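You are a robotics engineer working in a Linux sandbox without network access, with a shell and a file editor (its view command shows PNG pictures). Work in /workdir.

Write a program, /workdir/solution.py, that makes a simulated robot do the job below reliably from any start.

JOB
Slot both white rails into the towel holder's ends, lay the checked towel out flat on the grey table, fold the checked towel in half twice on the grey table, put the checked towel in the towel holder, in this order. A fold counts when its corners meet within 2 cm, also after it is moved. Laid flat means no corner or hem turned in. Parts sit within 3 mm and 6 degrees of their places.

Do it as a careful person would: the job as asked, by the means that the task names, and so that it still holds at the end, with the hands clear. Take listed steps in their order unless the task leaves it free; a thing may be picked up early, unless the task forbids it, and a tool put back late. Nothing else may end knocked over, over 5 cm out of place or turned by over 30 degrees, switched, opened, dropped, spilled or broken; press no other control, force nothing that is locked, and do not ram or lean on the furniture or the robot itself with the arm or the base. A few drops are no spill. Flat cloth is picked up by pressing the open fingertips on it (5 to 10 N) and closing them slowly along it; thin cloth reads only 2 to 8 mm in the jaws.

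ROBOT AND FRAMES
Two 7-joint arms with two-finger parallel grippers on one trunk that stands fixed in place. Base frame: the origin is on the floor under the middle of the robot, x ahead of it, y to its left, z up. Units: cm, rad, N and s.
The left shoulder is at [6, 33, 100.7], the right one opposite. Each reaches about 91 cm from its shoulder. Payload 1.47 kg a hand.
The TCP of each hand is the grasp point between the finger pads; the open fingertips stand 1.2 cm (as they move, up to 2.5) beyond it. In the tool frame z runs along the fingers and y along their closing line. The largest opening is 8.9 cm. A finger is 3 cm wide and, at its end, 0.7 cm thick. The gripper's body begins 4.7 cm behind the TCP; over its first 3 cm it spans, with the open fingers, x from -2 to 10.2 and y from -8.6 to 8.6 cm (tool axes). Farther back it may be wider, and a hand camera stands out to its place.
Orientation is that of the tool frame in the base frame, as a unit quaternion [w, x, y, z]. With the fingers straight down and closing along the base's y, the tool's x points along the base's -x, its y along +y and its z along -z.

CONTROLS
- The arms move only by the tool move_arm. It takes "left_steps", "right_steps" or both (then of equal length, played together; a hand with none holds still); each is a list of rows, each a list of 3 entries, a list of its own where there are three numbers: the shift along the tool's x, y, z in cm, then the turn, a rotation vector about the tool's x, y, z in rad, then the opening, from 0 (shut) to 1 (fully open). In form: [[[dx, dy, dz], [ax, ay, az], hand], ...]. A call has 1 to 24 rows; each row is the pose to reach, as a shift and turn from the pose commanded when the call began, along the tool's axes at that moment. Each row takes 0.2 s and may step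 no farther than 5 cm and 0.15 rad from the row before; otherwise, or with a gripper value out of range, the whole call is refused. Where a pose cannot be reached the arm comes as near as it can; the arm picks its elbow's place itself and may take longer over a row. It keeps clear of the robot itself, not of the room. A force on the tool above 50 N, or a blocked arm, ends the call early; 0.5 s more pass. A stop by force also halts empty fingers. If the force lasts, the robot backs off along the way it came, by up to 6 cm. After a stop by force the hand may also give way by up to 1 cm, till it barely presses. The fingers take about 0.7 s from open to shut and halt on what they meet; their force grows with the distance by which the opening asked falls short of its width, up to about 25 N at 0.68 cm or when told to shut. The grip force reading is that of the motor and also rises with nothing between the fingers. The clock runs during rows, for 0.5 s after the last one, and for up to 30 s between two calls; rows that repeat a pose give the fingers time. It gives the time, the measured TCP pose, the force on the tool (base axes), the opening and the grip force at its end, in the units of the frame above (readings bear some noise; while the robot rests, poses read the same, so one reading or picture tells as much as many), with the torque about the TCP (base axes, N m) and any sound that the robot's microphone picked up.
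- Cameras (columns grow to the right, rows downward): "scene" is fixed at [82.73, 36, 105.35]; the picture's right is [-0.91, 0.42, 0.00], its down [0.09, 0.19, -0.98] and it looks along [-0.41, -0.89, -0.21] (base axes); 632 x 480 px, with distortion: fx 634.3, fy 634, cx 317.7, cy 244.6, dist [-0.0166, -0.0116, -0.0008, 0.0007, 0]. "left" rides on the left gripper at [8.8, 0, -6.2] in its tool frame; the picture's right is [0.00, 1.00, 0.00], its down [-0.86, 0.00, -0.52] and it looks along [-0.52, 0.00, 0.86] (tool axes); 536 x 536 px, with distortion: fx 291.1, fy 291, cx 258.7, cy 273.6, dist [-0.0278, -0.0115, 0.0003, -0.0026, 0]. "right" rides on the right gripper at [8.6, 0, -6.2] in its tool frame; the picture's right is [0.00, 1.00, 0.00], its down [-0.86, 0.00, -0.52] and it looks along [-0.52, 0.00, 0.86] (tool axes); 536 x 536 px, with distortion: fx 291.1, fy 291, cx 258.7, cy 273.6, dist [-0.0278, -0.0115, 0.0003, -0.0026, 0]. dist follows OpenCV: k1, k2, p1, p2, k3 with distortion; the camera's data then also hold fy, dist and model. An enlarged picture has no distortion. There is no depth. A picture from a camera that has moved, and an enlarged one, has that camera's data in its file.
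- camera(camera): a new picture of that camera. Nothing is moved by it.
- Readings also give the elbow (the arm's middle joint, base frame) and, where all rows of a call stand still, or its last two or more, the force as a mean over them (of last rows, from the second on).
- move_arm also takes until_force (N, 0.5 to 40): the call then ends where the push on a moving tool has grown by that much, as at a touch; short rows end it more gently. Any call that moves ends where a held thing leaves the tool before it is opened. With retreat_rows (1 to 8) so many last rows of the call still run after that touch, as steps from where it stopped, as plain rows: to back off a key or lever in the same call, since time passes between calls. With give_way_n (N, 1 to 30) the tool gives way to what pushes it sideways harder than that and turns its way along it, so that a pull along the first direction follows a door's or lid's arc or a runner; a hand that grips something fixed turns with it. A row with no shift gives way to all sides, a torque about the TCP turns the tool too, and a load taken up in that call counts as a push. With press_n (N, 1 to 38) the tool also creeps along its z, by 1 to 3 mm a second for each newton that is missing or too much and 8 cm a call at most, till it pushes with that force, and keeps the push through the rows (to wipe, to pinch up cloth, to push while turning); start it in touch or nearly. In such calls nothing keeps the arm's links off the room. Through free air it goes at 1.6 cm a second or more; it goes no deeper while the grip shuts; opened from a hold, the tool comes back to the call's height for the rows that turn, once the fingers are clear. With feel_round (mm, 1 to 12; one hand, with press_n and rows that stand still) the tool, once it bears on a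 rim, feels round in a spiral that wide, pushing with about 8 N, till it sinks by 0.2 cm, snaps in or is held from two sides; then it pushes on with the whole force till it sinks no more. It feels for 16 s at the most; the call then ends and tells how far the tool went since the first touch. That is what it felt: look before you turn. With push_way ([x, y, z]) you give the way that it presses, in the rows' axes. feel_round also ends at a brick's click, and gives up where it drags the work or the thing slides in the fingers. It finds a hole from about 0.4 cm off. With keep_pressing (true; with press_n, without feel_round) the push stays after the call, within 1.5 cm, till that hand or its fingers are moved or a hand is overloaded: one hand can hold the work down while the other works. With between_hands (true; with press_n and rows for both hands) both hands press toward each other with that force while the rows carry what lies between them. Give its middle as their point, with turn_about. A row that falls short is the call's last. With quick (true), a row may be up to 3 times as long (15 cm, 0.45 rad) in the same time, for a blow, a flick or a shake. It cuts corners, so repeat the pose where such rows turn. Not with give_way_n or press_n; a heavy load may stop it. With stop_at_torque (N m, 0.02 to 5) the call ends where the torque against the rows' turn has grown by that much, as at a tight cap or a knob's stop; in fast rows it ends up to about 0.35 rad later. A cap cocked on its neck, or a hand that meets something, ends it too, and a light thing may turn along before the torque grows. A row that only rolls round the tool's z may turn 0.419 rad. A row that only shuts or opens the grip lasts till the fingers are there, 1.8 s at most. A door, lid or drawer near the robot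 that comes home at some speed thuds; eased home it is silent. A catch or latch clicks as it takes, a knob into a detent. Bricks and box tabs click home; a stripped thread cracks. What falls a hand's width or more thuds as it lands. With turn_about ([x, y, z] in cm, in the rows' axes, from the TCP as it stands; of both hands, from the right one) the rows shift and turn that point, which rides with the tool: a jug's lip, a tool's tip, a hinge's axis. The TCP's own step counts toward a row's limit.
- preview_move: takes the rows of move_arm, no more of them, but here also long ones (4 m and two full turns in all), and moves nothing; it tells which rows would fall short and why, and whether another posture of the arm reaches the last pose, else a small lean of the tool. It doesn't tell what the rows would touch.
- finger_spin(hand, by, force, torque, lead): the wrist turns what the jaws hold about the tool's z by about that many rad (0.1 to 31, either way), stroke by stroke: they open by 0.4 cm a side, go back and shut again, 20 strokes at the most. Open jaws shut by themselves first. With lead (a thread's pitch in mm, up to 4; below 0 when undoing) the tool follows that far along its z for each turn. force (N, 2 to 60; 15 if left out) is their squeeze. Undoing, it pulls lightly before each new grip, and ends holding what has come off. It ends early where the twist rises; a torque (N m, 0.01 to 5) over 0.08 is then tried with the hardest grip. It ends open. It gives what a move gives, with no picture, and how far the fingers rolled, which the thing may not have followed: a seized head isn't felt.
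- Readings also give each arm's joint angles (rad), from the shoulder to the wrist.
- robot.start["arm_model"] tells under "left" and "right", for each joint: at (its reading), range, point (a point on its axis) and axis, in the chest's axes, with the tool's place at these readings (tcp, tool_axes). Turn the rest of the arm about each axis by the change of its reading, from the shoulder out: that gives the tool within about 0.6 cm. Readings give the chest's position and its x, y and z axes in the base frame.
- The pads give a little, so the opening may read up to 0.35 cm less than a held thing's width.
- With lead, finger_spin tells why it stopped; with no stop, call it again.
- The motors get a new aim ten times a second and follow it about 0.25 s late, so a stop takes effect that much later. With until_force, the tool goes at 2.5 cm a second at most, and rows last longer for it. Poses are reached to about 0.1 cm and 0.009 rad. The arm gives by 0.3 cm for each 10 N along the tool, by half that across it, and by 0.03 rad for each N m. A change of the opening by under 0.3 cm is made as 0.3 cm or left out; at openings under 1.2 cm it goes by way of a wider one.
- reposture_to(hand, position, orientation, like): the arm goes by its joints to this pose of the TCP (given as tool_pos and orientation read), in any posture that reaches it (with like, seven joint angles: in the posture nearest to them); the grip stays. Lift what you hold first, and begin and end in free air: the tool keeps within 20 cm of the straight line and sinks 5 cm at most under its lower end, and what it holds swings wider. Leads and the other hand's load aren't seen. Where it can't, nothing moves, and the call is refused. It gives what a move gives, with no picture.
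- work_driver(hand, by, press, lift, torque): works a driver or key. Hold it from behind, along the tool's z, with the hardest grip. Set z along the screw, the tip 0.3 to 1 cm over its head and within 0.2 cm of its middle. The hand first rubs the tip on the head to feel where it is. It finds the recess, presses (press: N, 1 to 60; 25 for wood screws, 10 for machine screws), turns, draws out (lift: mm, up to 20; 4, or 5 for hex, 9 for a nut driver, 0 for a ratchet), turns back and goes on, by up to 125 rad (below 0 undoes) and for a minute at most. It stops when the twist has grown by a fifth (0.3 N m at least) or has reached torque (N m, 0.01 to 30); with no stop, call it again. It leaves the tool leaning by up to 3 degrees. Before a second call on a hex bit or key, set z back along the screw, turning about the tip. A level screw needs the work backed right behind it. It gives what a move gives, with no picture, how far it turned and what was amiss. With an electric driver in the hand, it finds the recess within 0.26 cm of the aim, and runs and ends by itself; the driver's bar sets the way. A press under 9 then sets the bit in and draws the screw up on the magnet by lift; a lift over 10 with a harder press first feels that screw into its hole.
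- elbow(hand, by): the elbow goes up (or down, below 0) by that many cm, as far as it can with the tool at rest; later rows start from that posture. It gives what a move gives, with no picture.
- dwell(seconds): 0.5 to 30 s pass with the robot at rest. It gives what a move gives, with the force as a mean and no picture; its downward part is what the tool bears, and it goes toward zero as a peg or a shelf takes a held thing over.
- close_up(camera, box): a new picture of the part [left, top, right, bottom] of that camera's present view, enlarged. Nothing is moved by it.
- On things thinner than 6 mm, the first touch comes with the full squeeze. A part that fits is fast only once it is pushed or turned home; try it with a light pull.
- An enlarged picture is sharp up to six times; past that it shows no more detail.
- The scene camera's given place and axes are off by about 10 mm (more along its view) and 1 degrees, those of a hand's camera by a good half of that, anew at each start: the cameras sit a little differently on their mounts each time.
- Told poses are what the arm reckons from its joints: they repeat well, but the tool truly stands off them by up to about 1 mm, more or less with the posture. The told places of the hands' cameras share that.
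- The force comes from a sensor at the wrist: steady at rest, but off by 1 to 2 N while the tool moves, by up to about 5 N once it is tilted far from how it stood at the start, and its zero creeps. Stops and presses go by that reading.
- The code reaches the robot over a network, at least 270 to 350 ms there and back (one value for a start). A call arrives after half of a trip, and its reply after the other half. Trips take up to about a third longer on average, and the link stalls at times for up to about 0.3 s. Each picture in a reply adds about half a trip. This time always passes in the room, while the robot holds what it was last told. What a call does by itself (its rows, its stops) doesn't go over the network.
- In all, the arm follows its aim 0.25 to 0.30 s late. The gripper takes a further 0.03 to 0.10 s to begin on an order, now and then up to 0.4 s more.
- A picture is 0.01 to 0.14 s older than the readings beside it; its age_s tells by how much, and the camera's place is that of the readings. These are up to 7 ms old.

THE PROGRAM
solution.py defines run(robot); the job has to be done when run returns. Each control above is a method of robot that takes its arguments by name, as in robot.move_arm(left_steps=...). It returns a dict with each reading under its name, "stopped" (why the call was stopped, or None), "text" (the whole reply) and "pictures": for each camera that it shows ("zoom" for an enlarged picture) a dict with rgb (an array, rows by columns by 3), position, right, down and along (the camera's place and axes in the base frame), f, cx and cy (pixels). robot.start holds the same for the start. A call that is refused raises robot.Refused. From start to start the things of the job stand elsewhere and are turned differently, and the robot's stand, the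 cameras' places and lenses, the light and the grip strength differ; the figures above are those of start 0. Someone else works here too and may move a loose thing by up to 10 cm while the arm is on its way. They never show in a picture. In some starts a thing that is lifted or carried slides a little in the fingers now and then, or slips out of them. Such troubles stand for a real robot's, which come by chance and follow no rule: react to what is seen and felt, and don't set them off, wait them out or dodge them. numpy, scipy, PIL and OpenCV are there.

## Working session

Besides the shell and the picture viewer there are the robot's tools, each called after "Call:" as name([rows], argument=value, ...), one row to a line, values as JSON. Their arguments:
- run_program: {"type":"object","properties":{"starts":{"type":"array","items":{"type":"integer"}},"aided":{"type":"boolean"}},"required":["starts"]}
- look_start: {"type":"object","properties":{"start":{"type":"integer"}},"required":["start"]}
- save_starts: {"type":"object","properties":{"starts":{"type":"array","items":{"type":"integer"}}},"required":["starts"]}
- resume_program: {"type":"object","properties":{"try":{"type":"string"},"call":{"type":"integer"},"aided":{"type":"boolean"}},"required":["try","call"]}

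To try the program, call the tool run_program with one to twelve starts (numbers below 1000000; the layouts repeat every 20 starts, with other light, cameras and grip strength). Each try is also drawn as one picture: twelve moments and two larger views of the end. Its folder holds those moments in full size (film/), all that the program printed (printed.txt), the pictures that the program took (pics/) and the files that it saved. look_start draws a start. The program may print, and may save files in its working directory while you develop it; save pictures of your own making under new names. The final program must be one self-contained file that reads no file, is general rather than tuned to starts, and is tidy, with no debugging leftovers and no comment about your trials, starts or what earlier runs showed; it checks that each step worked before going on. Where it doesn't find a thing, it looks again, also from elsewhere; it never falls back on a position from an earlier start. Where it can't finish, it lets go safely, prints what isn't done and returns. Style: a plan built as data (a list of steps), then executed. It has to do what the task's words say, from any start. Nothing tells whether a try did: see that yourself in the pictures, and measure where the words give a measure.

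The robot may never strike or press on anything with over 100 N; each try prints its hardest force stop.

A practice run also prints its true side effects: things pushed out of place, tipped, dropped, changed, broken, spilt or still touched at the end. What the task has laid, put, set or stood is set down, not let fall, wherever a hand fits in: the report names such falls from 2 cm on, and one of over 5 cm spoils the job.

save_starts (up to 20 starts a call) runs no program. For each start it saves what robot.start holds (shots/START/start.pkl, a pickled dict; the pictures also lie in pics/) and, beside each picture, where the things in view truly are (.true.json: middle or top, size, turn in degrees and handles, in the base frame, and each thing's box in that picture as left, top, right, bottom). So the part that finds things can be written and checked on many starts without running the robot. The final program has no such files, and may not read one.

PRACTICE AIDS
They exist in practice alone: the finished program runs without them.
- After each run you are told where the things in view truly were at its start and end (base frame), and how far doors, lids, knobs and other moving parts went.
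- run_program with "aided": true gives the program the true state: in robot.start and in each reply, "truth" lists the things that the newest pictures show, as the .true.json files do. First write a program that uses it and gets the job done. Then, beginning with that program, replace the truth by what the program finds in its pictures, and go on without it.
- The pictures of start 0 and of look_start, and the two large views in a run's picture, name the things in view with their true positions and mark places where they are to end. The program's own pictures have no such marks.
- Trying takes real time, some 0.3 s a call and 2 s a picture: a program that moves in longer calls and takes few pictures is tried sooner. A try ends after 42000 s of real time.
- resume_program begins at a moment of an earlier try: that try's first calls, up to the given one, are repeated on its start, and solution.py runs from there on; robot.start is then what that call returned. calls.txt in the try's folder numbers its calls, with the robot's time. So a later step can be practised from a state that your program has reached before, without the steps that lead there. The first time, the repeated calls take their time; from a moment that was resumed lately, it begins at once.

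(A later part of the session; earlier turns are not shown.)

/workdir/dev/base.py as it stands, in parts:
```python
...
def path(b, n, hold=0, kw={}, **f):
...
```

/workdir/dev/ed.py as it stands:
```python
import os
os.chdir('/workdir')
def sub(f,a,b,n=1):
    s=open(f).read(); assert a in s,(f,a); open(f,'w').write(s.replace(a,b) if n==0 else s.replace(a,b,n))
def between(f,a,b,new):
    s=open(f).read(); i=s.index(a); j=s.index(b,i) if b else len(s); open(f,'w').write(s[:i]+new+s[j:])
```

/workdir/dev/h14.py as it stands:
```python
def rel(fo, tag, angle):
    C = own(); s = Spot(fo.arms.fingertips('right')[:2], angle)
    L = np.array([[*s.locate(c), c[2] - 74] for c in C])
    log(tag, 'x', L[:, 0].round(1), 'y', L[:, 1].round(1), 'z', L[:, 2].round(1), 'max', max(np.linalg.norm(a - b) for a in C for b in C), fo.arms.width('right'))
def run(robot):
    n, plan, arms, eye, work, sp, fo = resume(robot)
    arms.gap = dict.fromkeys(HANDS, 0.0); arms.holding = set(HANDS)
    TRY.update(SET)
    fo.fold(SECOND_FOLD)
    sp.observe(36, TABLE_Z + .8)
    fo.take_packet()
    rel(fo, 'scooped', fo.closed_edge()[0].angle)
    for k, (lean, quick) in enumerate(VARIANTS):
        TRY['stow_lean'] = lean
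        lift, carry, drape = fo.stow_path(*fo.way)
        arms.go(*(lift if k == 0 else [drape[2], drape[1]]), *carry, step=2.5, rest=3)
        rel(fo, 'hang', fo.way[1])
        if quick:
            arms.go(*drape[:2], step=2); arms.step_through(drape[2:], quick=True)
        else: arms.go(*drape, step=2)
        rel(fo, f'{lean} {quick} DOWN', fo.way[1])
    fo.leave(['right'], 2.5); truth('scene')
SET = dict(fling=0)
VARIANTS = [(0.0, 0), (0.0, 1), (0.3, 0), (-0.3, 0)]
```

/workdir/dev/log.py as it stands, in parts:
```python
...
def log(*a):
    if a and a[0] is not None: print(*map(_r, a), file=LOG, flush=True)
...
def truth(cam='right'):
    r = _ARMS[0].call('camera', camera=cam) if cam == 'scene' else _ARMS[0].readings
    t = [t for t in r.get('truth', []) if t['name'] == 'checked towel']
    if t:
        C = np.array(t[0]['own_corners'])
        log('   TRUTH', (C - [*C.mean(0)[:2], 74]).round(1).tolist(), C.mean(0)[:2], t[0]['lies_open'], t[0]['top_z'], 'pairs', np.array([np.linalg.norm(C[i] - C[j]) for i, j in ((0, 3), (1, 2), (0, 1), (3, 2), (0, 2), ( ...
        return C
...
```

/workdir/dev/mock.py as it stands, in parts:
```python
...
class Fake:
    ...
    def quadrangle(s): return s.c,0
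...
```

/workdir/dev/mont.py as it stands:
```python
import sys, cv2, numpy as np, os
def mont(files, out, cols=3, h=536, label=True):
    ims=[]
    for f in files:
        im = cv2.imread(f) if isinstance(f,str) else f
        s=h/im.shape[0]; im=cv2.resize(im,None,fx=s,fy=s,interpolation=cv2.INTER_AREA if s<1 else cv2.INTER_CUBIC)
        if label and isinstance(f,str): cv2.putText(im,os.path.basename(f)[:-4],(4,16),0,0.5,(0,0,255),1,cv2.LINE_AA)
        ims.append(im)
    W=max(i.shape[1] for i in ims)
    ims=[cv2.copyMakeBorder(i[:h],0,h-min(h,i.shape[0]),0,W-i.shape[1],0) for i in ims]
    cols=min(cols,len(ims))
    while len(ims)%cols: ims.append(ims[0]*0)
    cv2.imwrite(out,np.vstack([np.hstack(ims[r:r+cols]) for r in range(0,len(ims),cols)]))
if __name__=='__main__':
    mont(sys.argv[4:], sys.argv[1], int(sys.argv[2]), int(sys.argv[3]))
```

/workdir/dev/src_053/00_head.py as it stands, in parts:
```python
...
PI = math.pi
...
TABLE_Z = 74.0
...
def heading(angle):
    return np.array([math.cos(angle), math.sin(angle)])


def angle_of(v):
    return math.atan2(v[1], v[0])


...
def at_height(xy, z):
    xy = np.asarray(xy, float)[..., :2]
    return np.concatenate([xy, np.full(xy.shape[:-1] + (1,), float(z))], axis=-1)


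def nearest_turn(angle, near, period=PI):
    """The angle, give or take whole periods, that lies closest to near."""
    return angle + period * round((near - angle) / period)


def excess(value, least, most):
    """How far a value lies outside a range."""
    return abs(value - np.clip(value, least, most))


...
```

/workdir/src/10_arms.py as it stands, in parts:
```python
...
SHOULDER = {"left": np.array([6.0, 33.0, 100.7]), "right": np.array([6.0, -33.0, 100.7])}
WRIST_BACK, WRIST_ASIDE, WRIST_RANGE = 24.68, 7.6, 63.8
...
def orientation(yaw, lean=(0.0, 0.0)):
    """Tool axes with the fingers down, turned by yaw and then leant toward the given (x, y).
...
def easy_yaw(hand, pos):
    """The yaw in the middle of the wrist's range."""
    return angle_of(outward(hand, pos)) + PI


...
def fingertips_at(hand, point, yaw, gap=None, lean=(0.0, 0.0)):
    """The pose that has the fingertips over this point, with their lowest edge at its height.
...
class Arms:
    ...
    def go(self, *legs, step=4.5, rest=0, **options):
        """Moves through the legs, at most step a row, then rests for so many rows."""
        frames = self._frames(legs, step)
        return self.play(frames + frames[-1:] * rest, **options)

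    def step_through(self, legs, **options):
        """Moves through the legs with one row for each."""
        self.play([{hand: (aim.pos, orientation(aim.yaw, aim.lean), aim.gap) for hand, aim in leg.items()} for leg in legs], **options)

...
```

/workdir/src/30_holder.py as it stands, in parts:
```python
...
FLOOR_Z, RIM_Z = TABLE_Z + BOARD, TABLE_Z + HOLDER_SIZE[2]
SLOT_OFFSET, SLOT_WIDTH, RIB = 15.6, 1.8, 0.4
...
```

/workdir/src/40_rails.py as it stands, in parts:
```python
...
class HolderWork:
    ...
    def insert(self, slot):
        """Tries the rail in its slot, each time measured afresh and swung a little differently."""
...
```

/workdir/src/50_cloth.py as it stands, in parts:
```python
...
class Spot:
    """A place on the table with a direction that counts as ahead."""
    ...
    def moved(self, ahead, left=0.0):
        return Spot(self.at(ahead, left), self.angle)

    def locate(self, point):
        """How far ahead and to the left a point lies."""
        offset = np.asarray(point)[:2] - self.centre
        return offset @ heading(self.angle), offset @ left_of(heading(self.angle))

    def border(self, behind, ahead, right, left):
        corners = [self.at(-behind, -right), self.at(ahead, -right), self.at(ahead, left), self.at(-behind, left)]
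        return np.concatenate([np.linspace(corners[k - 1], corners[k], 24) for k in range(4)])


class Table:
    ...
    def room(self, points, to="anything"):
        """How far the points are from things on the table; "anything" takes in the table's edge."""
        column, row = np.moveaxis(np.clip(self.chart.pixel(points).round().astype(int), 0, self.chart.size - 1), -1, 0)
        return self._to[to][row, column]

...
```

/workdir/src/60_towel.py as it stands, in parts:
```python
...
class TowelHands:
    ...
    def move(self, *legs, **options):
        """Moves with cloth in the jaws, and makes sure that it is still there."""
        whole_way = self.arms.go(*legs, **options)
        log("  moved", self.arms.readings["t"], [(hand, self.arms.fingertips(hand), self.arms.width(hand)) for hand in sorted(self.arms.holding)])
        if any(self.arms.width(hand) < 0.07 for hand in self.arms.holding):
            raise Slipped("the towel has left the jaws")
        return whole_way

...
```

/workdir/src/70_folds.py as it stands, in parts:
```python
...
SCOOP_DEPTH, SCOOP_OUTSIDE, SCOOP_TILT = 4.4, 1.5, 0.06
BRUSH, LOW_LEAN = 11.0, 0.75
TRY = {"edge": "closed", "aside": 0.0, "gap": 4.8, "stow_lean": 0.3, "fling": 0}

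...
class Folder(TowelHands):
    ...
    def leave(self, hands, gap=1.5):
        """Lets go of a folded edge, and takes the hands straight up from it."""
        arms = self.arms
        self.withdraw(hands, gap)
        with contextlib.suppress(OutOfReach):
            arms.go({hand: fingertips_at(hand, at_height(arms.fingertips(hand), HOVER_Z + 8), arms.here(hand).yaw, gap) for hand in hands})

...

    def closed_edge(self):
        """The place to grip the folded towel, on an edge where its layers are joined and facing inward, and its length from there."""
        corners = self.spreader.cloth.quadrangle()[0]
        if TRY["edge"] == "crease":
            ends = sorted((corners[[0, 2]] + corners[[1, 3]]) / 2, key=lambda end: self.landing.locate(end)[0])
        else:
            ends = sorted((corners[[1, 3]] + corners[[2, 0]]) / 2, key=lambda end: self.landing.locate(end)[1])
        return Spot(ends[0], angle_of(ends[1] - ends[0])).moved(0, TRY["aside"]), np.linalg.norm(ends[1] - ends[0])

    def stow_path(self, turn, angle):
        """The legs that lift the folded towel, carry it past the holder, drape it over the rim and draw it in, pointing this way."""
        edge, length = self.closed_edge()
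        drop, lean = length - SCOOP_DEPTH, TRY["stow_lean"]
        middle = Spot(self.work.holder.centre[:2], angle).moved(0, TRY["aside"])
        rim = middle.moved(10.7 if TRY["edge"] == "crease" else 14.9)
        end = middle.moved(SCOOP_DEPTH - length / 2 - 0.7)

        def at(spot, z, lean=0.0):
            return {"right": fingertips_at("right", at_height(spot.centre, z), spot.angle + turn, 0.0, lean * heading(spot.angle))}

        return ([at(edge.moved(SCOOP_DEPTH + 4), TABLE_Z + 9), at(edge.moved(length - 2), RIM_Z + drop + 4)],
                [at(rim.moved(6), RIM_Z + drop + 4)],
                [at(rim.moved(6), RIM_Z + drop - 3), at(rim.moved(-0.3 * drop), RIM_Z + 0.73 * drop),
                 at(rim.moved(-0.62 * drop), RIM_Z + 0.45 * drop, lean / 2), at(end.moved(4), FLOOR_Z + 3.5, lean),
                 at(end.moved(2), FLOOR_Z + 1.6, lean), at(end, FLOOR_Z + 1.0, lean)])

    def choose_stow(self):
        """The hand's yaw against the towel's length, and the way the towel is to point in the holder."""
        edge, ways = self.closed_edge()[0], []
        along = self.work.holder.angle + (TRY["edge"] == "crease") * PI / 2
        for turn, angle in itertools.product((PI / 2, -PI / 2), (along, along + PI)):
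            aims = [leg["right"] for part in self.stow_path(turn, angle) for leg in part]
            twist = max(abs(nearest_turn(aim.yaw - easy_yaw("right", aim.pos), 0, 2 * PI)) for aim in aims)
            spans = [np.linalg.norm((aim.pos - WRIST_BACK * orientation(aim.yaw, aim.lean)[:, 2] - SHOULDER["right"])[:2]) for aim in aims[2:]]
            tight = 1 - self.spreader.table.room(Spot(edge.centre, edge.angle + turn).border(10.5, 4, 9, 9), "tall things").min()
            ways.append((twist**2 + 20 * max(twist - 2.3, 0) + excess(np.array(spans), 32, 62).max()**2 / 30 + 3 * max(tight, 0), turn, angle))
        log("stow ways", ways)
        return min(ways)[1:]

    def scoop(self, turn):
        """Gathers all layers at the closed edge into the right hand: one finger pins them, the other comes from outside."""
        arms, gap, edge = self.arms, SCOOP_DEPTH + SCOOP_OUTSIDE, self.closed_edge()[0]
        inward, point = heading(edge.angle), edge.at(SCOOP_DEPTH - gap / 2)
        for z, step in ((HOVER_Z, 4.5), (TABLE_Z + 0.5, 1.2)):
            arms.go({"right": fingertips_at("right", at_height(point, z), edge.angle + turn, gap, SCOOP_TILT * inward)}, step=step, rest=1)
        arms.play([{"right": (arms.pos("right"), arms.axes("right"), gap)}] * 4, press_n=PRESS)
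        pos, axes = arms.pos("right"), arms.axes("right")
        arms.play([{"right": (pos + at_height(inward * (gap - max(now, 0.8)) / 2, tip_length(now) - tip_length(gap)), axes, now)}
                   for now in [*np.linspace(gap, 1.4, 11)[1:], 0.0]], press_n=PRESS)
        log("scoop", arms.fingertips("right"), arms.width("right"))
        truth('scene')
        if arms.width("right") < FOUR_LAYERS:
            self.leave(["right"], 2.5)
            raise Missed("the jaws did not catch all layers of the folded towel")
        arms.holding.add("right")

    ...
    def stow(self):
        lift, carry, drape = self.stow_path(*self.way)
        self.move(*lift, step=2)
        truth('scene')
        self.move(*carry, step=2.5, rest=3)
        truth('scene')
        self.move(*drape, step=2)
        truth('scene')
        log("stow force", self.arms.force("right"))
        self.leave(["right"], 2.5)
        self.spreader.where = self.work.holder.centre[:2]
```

View /workdir/tmp/m.png

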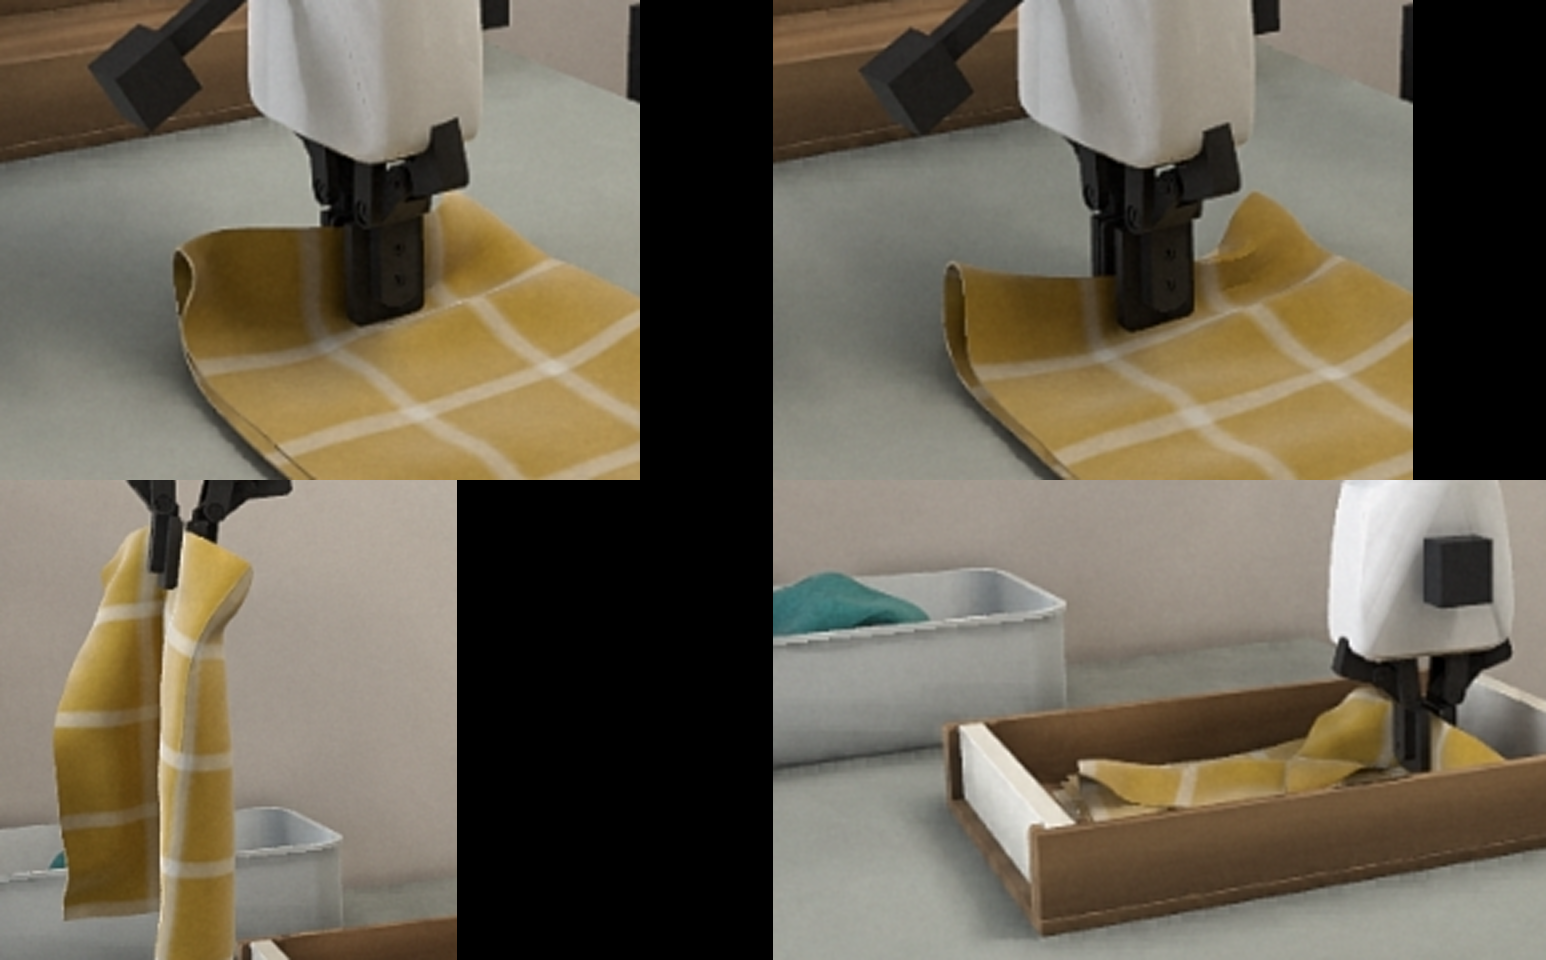

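```bash
cd /workdir
PYTHONPATH=dev python3 - <<'EOF'
from ed import *
between('src/70_folds.py','''    def closed_edge(self):''','''    def scoop(self''','''    def closed_edge(self):
        """The middle of the folded towel's edge where all layers are joined, facing inward, and its length from there."""
        corners = self.spreader.cloth.quadrangle()[0]
        ends = sorted((corners[[1, 3]] + corners[[2, 0]]) / 2, key=lambda end: self.landing.locate(end)[1])
        return Spot(ends[0], angle_of(ends[1] - ends[0])).moved(0, TRY["aside"]), np.linalg.norm(ends[1] - ends[0])

    def stow_path(self, turn, angle, lean):
        """The legs that lift the folded towel and carry it past the holder, and those that draw it in over a rail.

        It is to point this way there. The hand lies back by lean, so that all layers drape over the fingers alike.
        """
        edge, length = self.closed_edge()
        drop, low = length - SCOOP_DEPTH, min(lean, STOW_LEAN)
        middle = Spot(self.work.holder.centre[:2], angle).moved(0, TRY["aside"])
        rim, end = middle.moved(SLOT_OFFSET), middle.moved(SCOOP_DEPTH - length / 2 - 0.7)
        first, last = edge.moved(length - 4), rim.moved(5)

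        def at(spot, z, leant):
            return {"right": fingertips_at("right", at_height(spot.centre, z), spot.angle + turn, 0.0, leant * heading(spot.angle))}

        swing = nearest_turn(last.angle + turn, easy_yaw("right", last.centre), 2 * PI) - nearest_turn(first.angle + turn, easy_yaw("right", first.centre), 2 * PI)
        carry = [at(Spot(first.centre + share * (last.centre - first.centre), first.angle + share * swing), RIM_Z + drop + 4, lean)
                 for share in np.linspace(0, 1, 7)]
        return ([at(edge.moved(SCOOP_DEPTH + 0.5), TABLE_Z + 4, 0.6 * lean), at(edge.moved(SCOOP_DEPTH + 3), TABLE_Z + 9, lean)] + carry,
                [at(last, RIM_Z + drop - 3, lean), at(rim.moved(-0.33 * drop), RIM_Z + 0.73 * drop, lean),
                 at(rim.moved(-0.65 * drop), RIM_Z + 0.45 * drop, (2 * lean + low) / 3), at(end.moved(4), FLOOR_Z + 3.5, low + 0.15),
                 at(end.moved(2), FLOOR_Z + 1.6, low), at(end, FLOOR_Z + 1.0, low)])

    def choose_stow(self):
        """The hand's yaw against the towel's length, the way the towel is to point in the holder, and the hand's lean."""
        edge, ways = self.closed_edge()[0], []
        for turn, half_turns, lean in itertools.product((PI / 2, -PI / 2), (0, 1), (TRY["stow_lean"],)):
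            way = turn, self.work.holder.angle + half_turns * PI, lean
            aims = [leg["right"] for part in self.stow_path(*way) for leg in part]
            twist = max(abs(nearest_turn(aim.yaw - easy_yaw("right", aim.pos), 0, 2 * PI)) for aim in aims)
            spans = [np.linalg.norm((aim.pos - WRIST_BACK * orientation(aim.yaw, aim.lean)[:, 2] - SHOULDER["right"])[:2]) for aim in aims]
            tight = 1 - self.spreader.table.room(Spot(edge.centre, edge.angle + turn).border(10.5, 4, 9, 9), "tall things").min()
            ways.append((twist**2 + 20 * max(twist - 2.3, 0) + excess(np.array(spans), 28, 62).max()**2 / 30 + 3 * max(tight, 0), way))
        log("stow ways", [(cost, *way) for cost, way in ways])
        return min(ways)[1]

''')
between('src/70_folds.py','''        lift, carry, drape = self.stow_path''','''        self.move(*drape''','''        carry, drape = self.stow_path(*self.way)
        self.move(*carry, step=2.5, rest=3)
        truth('scene')
''')
sub('src/70_folds.py','BRUSH, LOW_LEAN = 11.0, 0.75','BRUSH, LOW_LEAN, STOW_LEAN = 11.0, 0.75, 0.35')
sub('src/70_folds.py','"edge": "closed", "aside": 0.0, "gap": 4.8, "stow_lean": 0.3','"aside": 0.0, "gap": 4.8, "stow_lean": 1.15')
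between('dev/h14.py','''    for k, (lean, quick)''','''    fo.leave(''','''    for k, (lean, quick) in enumerate(VARIANTS):
        carry, drape = fo.stow_path(*fo.way[:2], lean)
        if k == 0:
            arms.go(*carry[:3], step=2.5, rest=2); rel(fo, 'lifted', fo.closed_edge()[0].angle)
            arms.go(*carry[3:], step=2.5, rest=3)
        else: arms.go(drape[3], drape[2], drape[1], carry[-1], step=2.5, rest=3)
        rel(fo, 'hang', fo.way[1])
        if quick:
            arms.go(*drape[:2], step=2); arms.step_through(drape[2:], quick=True)
        else: arms.go(*drape, step=2)
        rel(fo, f'{lean} {quick} DOWN', fo.way[1])
''')
sub('dev/h14.py','VARIANTS = [(0.0, 0), (0.0, 1), (0.3, 0), (-0.3, 0)]','VARIANTS = [(1.15, 0), (1.15, 1), (0.7, 0)]')
EOF
bash dev/build.sh dev/states.py dev/h14.py;  python3 dev/undef.py; cd dev; python3 mock.py 059_start200 059_start206 059_start213
```

```text
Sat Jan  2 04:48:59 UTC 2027
undefined set()
unused {'peek'}
unknown attrs set()
059_start200 lane [ 58.   -11.17] 0 edge 29.0
   lies at [0. 0.]  L1 [ 51.   -13.17] 28  L2 [ 56.   -10.17] 0
059_start206 lane [51.   -8.52] -8 edge 19.0
   lies at [0. 0.]  L1 [60.   -2.52] 24  L2 [57.   -8.52] 0
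059_start213 lane [ 44.   -25.31] -4 edge 19.0
   lies at [0. 0.]  L1 [ 45.   -22.31] 0   fold2 21 ['left twist 2.5']
  L2 [ 58.   -24.31] 4
```

Call:
resume_program(try="059_start200", call=160, aided=true)

```text
start 200: the program ran to its end; ended at 533 s after 42 calls; force stops 0; side effects: none; picture: runs/066_start200/film.png
truly, at the start (base frame, cm): towel holder middle [51.0, -52.3, 76.5], turned -93.0 degrees; white rail middle [51.2, -48.7, 76.9], turned -3.0 degrees; white rail middle [50.8, -55.9, 76.9], turned -3.0 degrees; checked towel middle [56.0, -15.2, 76.3], its own corners [[46.2, -16.8, 74.1], [52.9, -24.6, 74.9], [69.2, -6.7, 74.1], [50.2, -18.6, 78.7]], 18% lying open; grey table top [68.5, -28.0, 74.0], turned 90.0 degrees; towel holder top [51.0, -52.3, 74.8], turned -93.0 degrees
truly, at the end (base frame, cm): towel holder middle [51.1, -52.3, 76.5], turned -93.0 degrees; white rail middle [66.6, -53.1, 76.9], turned -93.0 degrees; white rail middle [35.5, -51.4, 76.9], turned -93.0 degrees; checked towel middle [52.1, -52.4, 75.3], its own corners [[62.2, -61.3, 75.3], [64.1, -59.1, 74.9], [62.6, -61.4, 74.9], [62.7, -61.2, 75.2]], 26% lying open; grey table top [68.5, -28.0, 74.0], turned 90.0 degrees; towel holder top [51.1, -52.3, 74.8], turned -93.0 degrees
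```

```bash
cd /workdir; cat runs/066_start200/log.txt | grep -v '^spot\|moved\|peek' | cut -c1-200 | tail -13; python3 - <<'EOF'
import cv2,sys,glob
sys.path.insert(0,'dev')
from mont import mont
f=sorted(glob.glob('runs/066_start200/pics/*scene.png'))
mont([cv2.imread(f[7])[100:480,150:600],cv2.imread(f[8])[80:380,0:355],cv2.imread(f[9])[150:400,20:315]],'tmp/m.png',3,460)
EOF
```

```text
cloth [ 55.08 -10.14] 406.33 [0.3, 0.3, 0.4, 0.7]
stow ways [[1.74, 1.57, -0.06, 1.15], [5.01, 1.57, 3.09, 1.15], [19.06, -1.57, -0.06, 1.15], [20.23, -1.57, 3.09, 1.15]]
scoop [ 55.15 -17.96  74.26] 0.8
   TRUTH [[-0.1, 0.3, 0.7], [-0.8, 0.3, 0.1], [0.2, 0.0, 0.1], [0.7, -0.7, 0.5]] [63.2   1.77] 0.23 78.6 pairs [1.3 1.  0.9 0.9 0.7 1.8]
scooped x [20.1 20.1 19.8 19.2] y [-7.7 -7.  -8.  -8.5] z [0.7 0.1 0.1 0.5] max 1.85 0.8
lifted x [ 2.5 -0.4  1.4  2.1] y [-7.6 -6.5 -8.1 -7.8] z [9.6 7.4 8.7 9.4] max 3.8 0.71
hang x [ 3.2 -0.2  2.2  2.9] y [-7.5 -6.5 -8.  -7.6] z [9.9 7.8 9.  9.8] max 4.09 0.71
1.15 0 DOWN x [19.7 21.1 20.  19.8] y [-8.6 -6.7 -8.7 -8.7] z [1.3 0.9 0.9 1.2] max 2.46 0.69
hang x [3.8 0.9 3.  3.5] y [-7.8 -6.  -7.8 -7.6] z [10.   7.6  9.2  9.7] max 4.08 0.64
1.15 1 DOWN x [20.2 21.4 20.1 20.1] y [-8.  -6.  -8.4 -8. ] z [1.4 0.9 0.9 1.2] max 2.78 0.64
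hang x [ 2.  -0.2  1.2  1.8] y [-8.2 -6.  -8.4 -8. ] z [9.  6.9 8.5 8.7] max 3.76 0.64
0.7 0 DOWN x [19.7 21.4 20.1 20.1] y [-8.4 -6.1 -8.5 -8.3] z [1.3 0.9 0.9 1.2] max 2.93 0.64
   TRUTH [[-0.7, -0.5, 1.3], [1.2, 1.6, 0.9], [-0.3, -0.6, 0.9], [-0.2, -0.5, 1.2]] [ 62.9  -60.75] 0.26 77.5 pairs [0.5 2.7 2.9 0.4 0.6 2.5]
```

View /workdir/tmp/m.png

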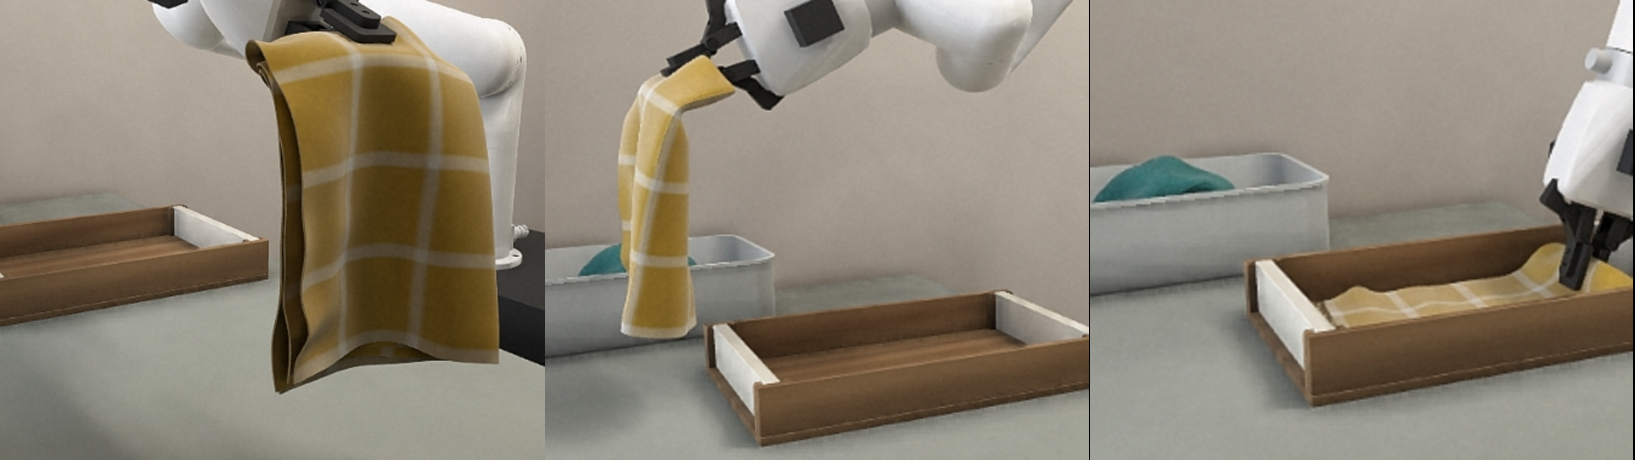

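```bash
cd /workdir; wc -l src/*; ls dev
```

```text
    76 src/00_head.py
   217 src/10_arms.py
   141 src/20_view.py
   288 src/30_holder.py
   299 src/40_rails.py
   243 src/50_cloth.py
   411 src/60_towel.py
   198 src/70_folds.py
    92 src/90_plan.py
  1965 total
base.py
build.sh
cal4.py
e1.py
e10.py
e11.py
e12.py
e2.py
e3.py
e4.py
e5.py
e6.py
e7.py
e8.py
e9.py
ed.py
f1.py
g1.py
h1.py
h10.py
h11.py
h12.py
h13.py
h14.py
h2.py
h3.py
h4.py
h5.py
h6.py
h7.py
h8.py
h9.py
k1.py
k2.py
kit.py
last.sh
lay.py
log.py
mkstate.py
mock.py
mont.py
r1.py
s1.py
sc.py
short.py
show.sh
src_053
states.py
t1.py
t10.py
t11.py
t12.py
t13.py
t2.py
t20.py
t21.py
t22.py
t23.py
t24.py
t25.py
t26.py
t27.py
t3.py
t4.py
t5.py
t6.py
t7.py
t8.py
t9.py
tools.py
u1.py
u2.py
undef.py
var.py
which.py
```

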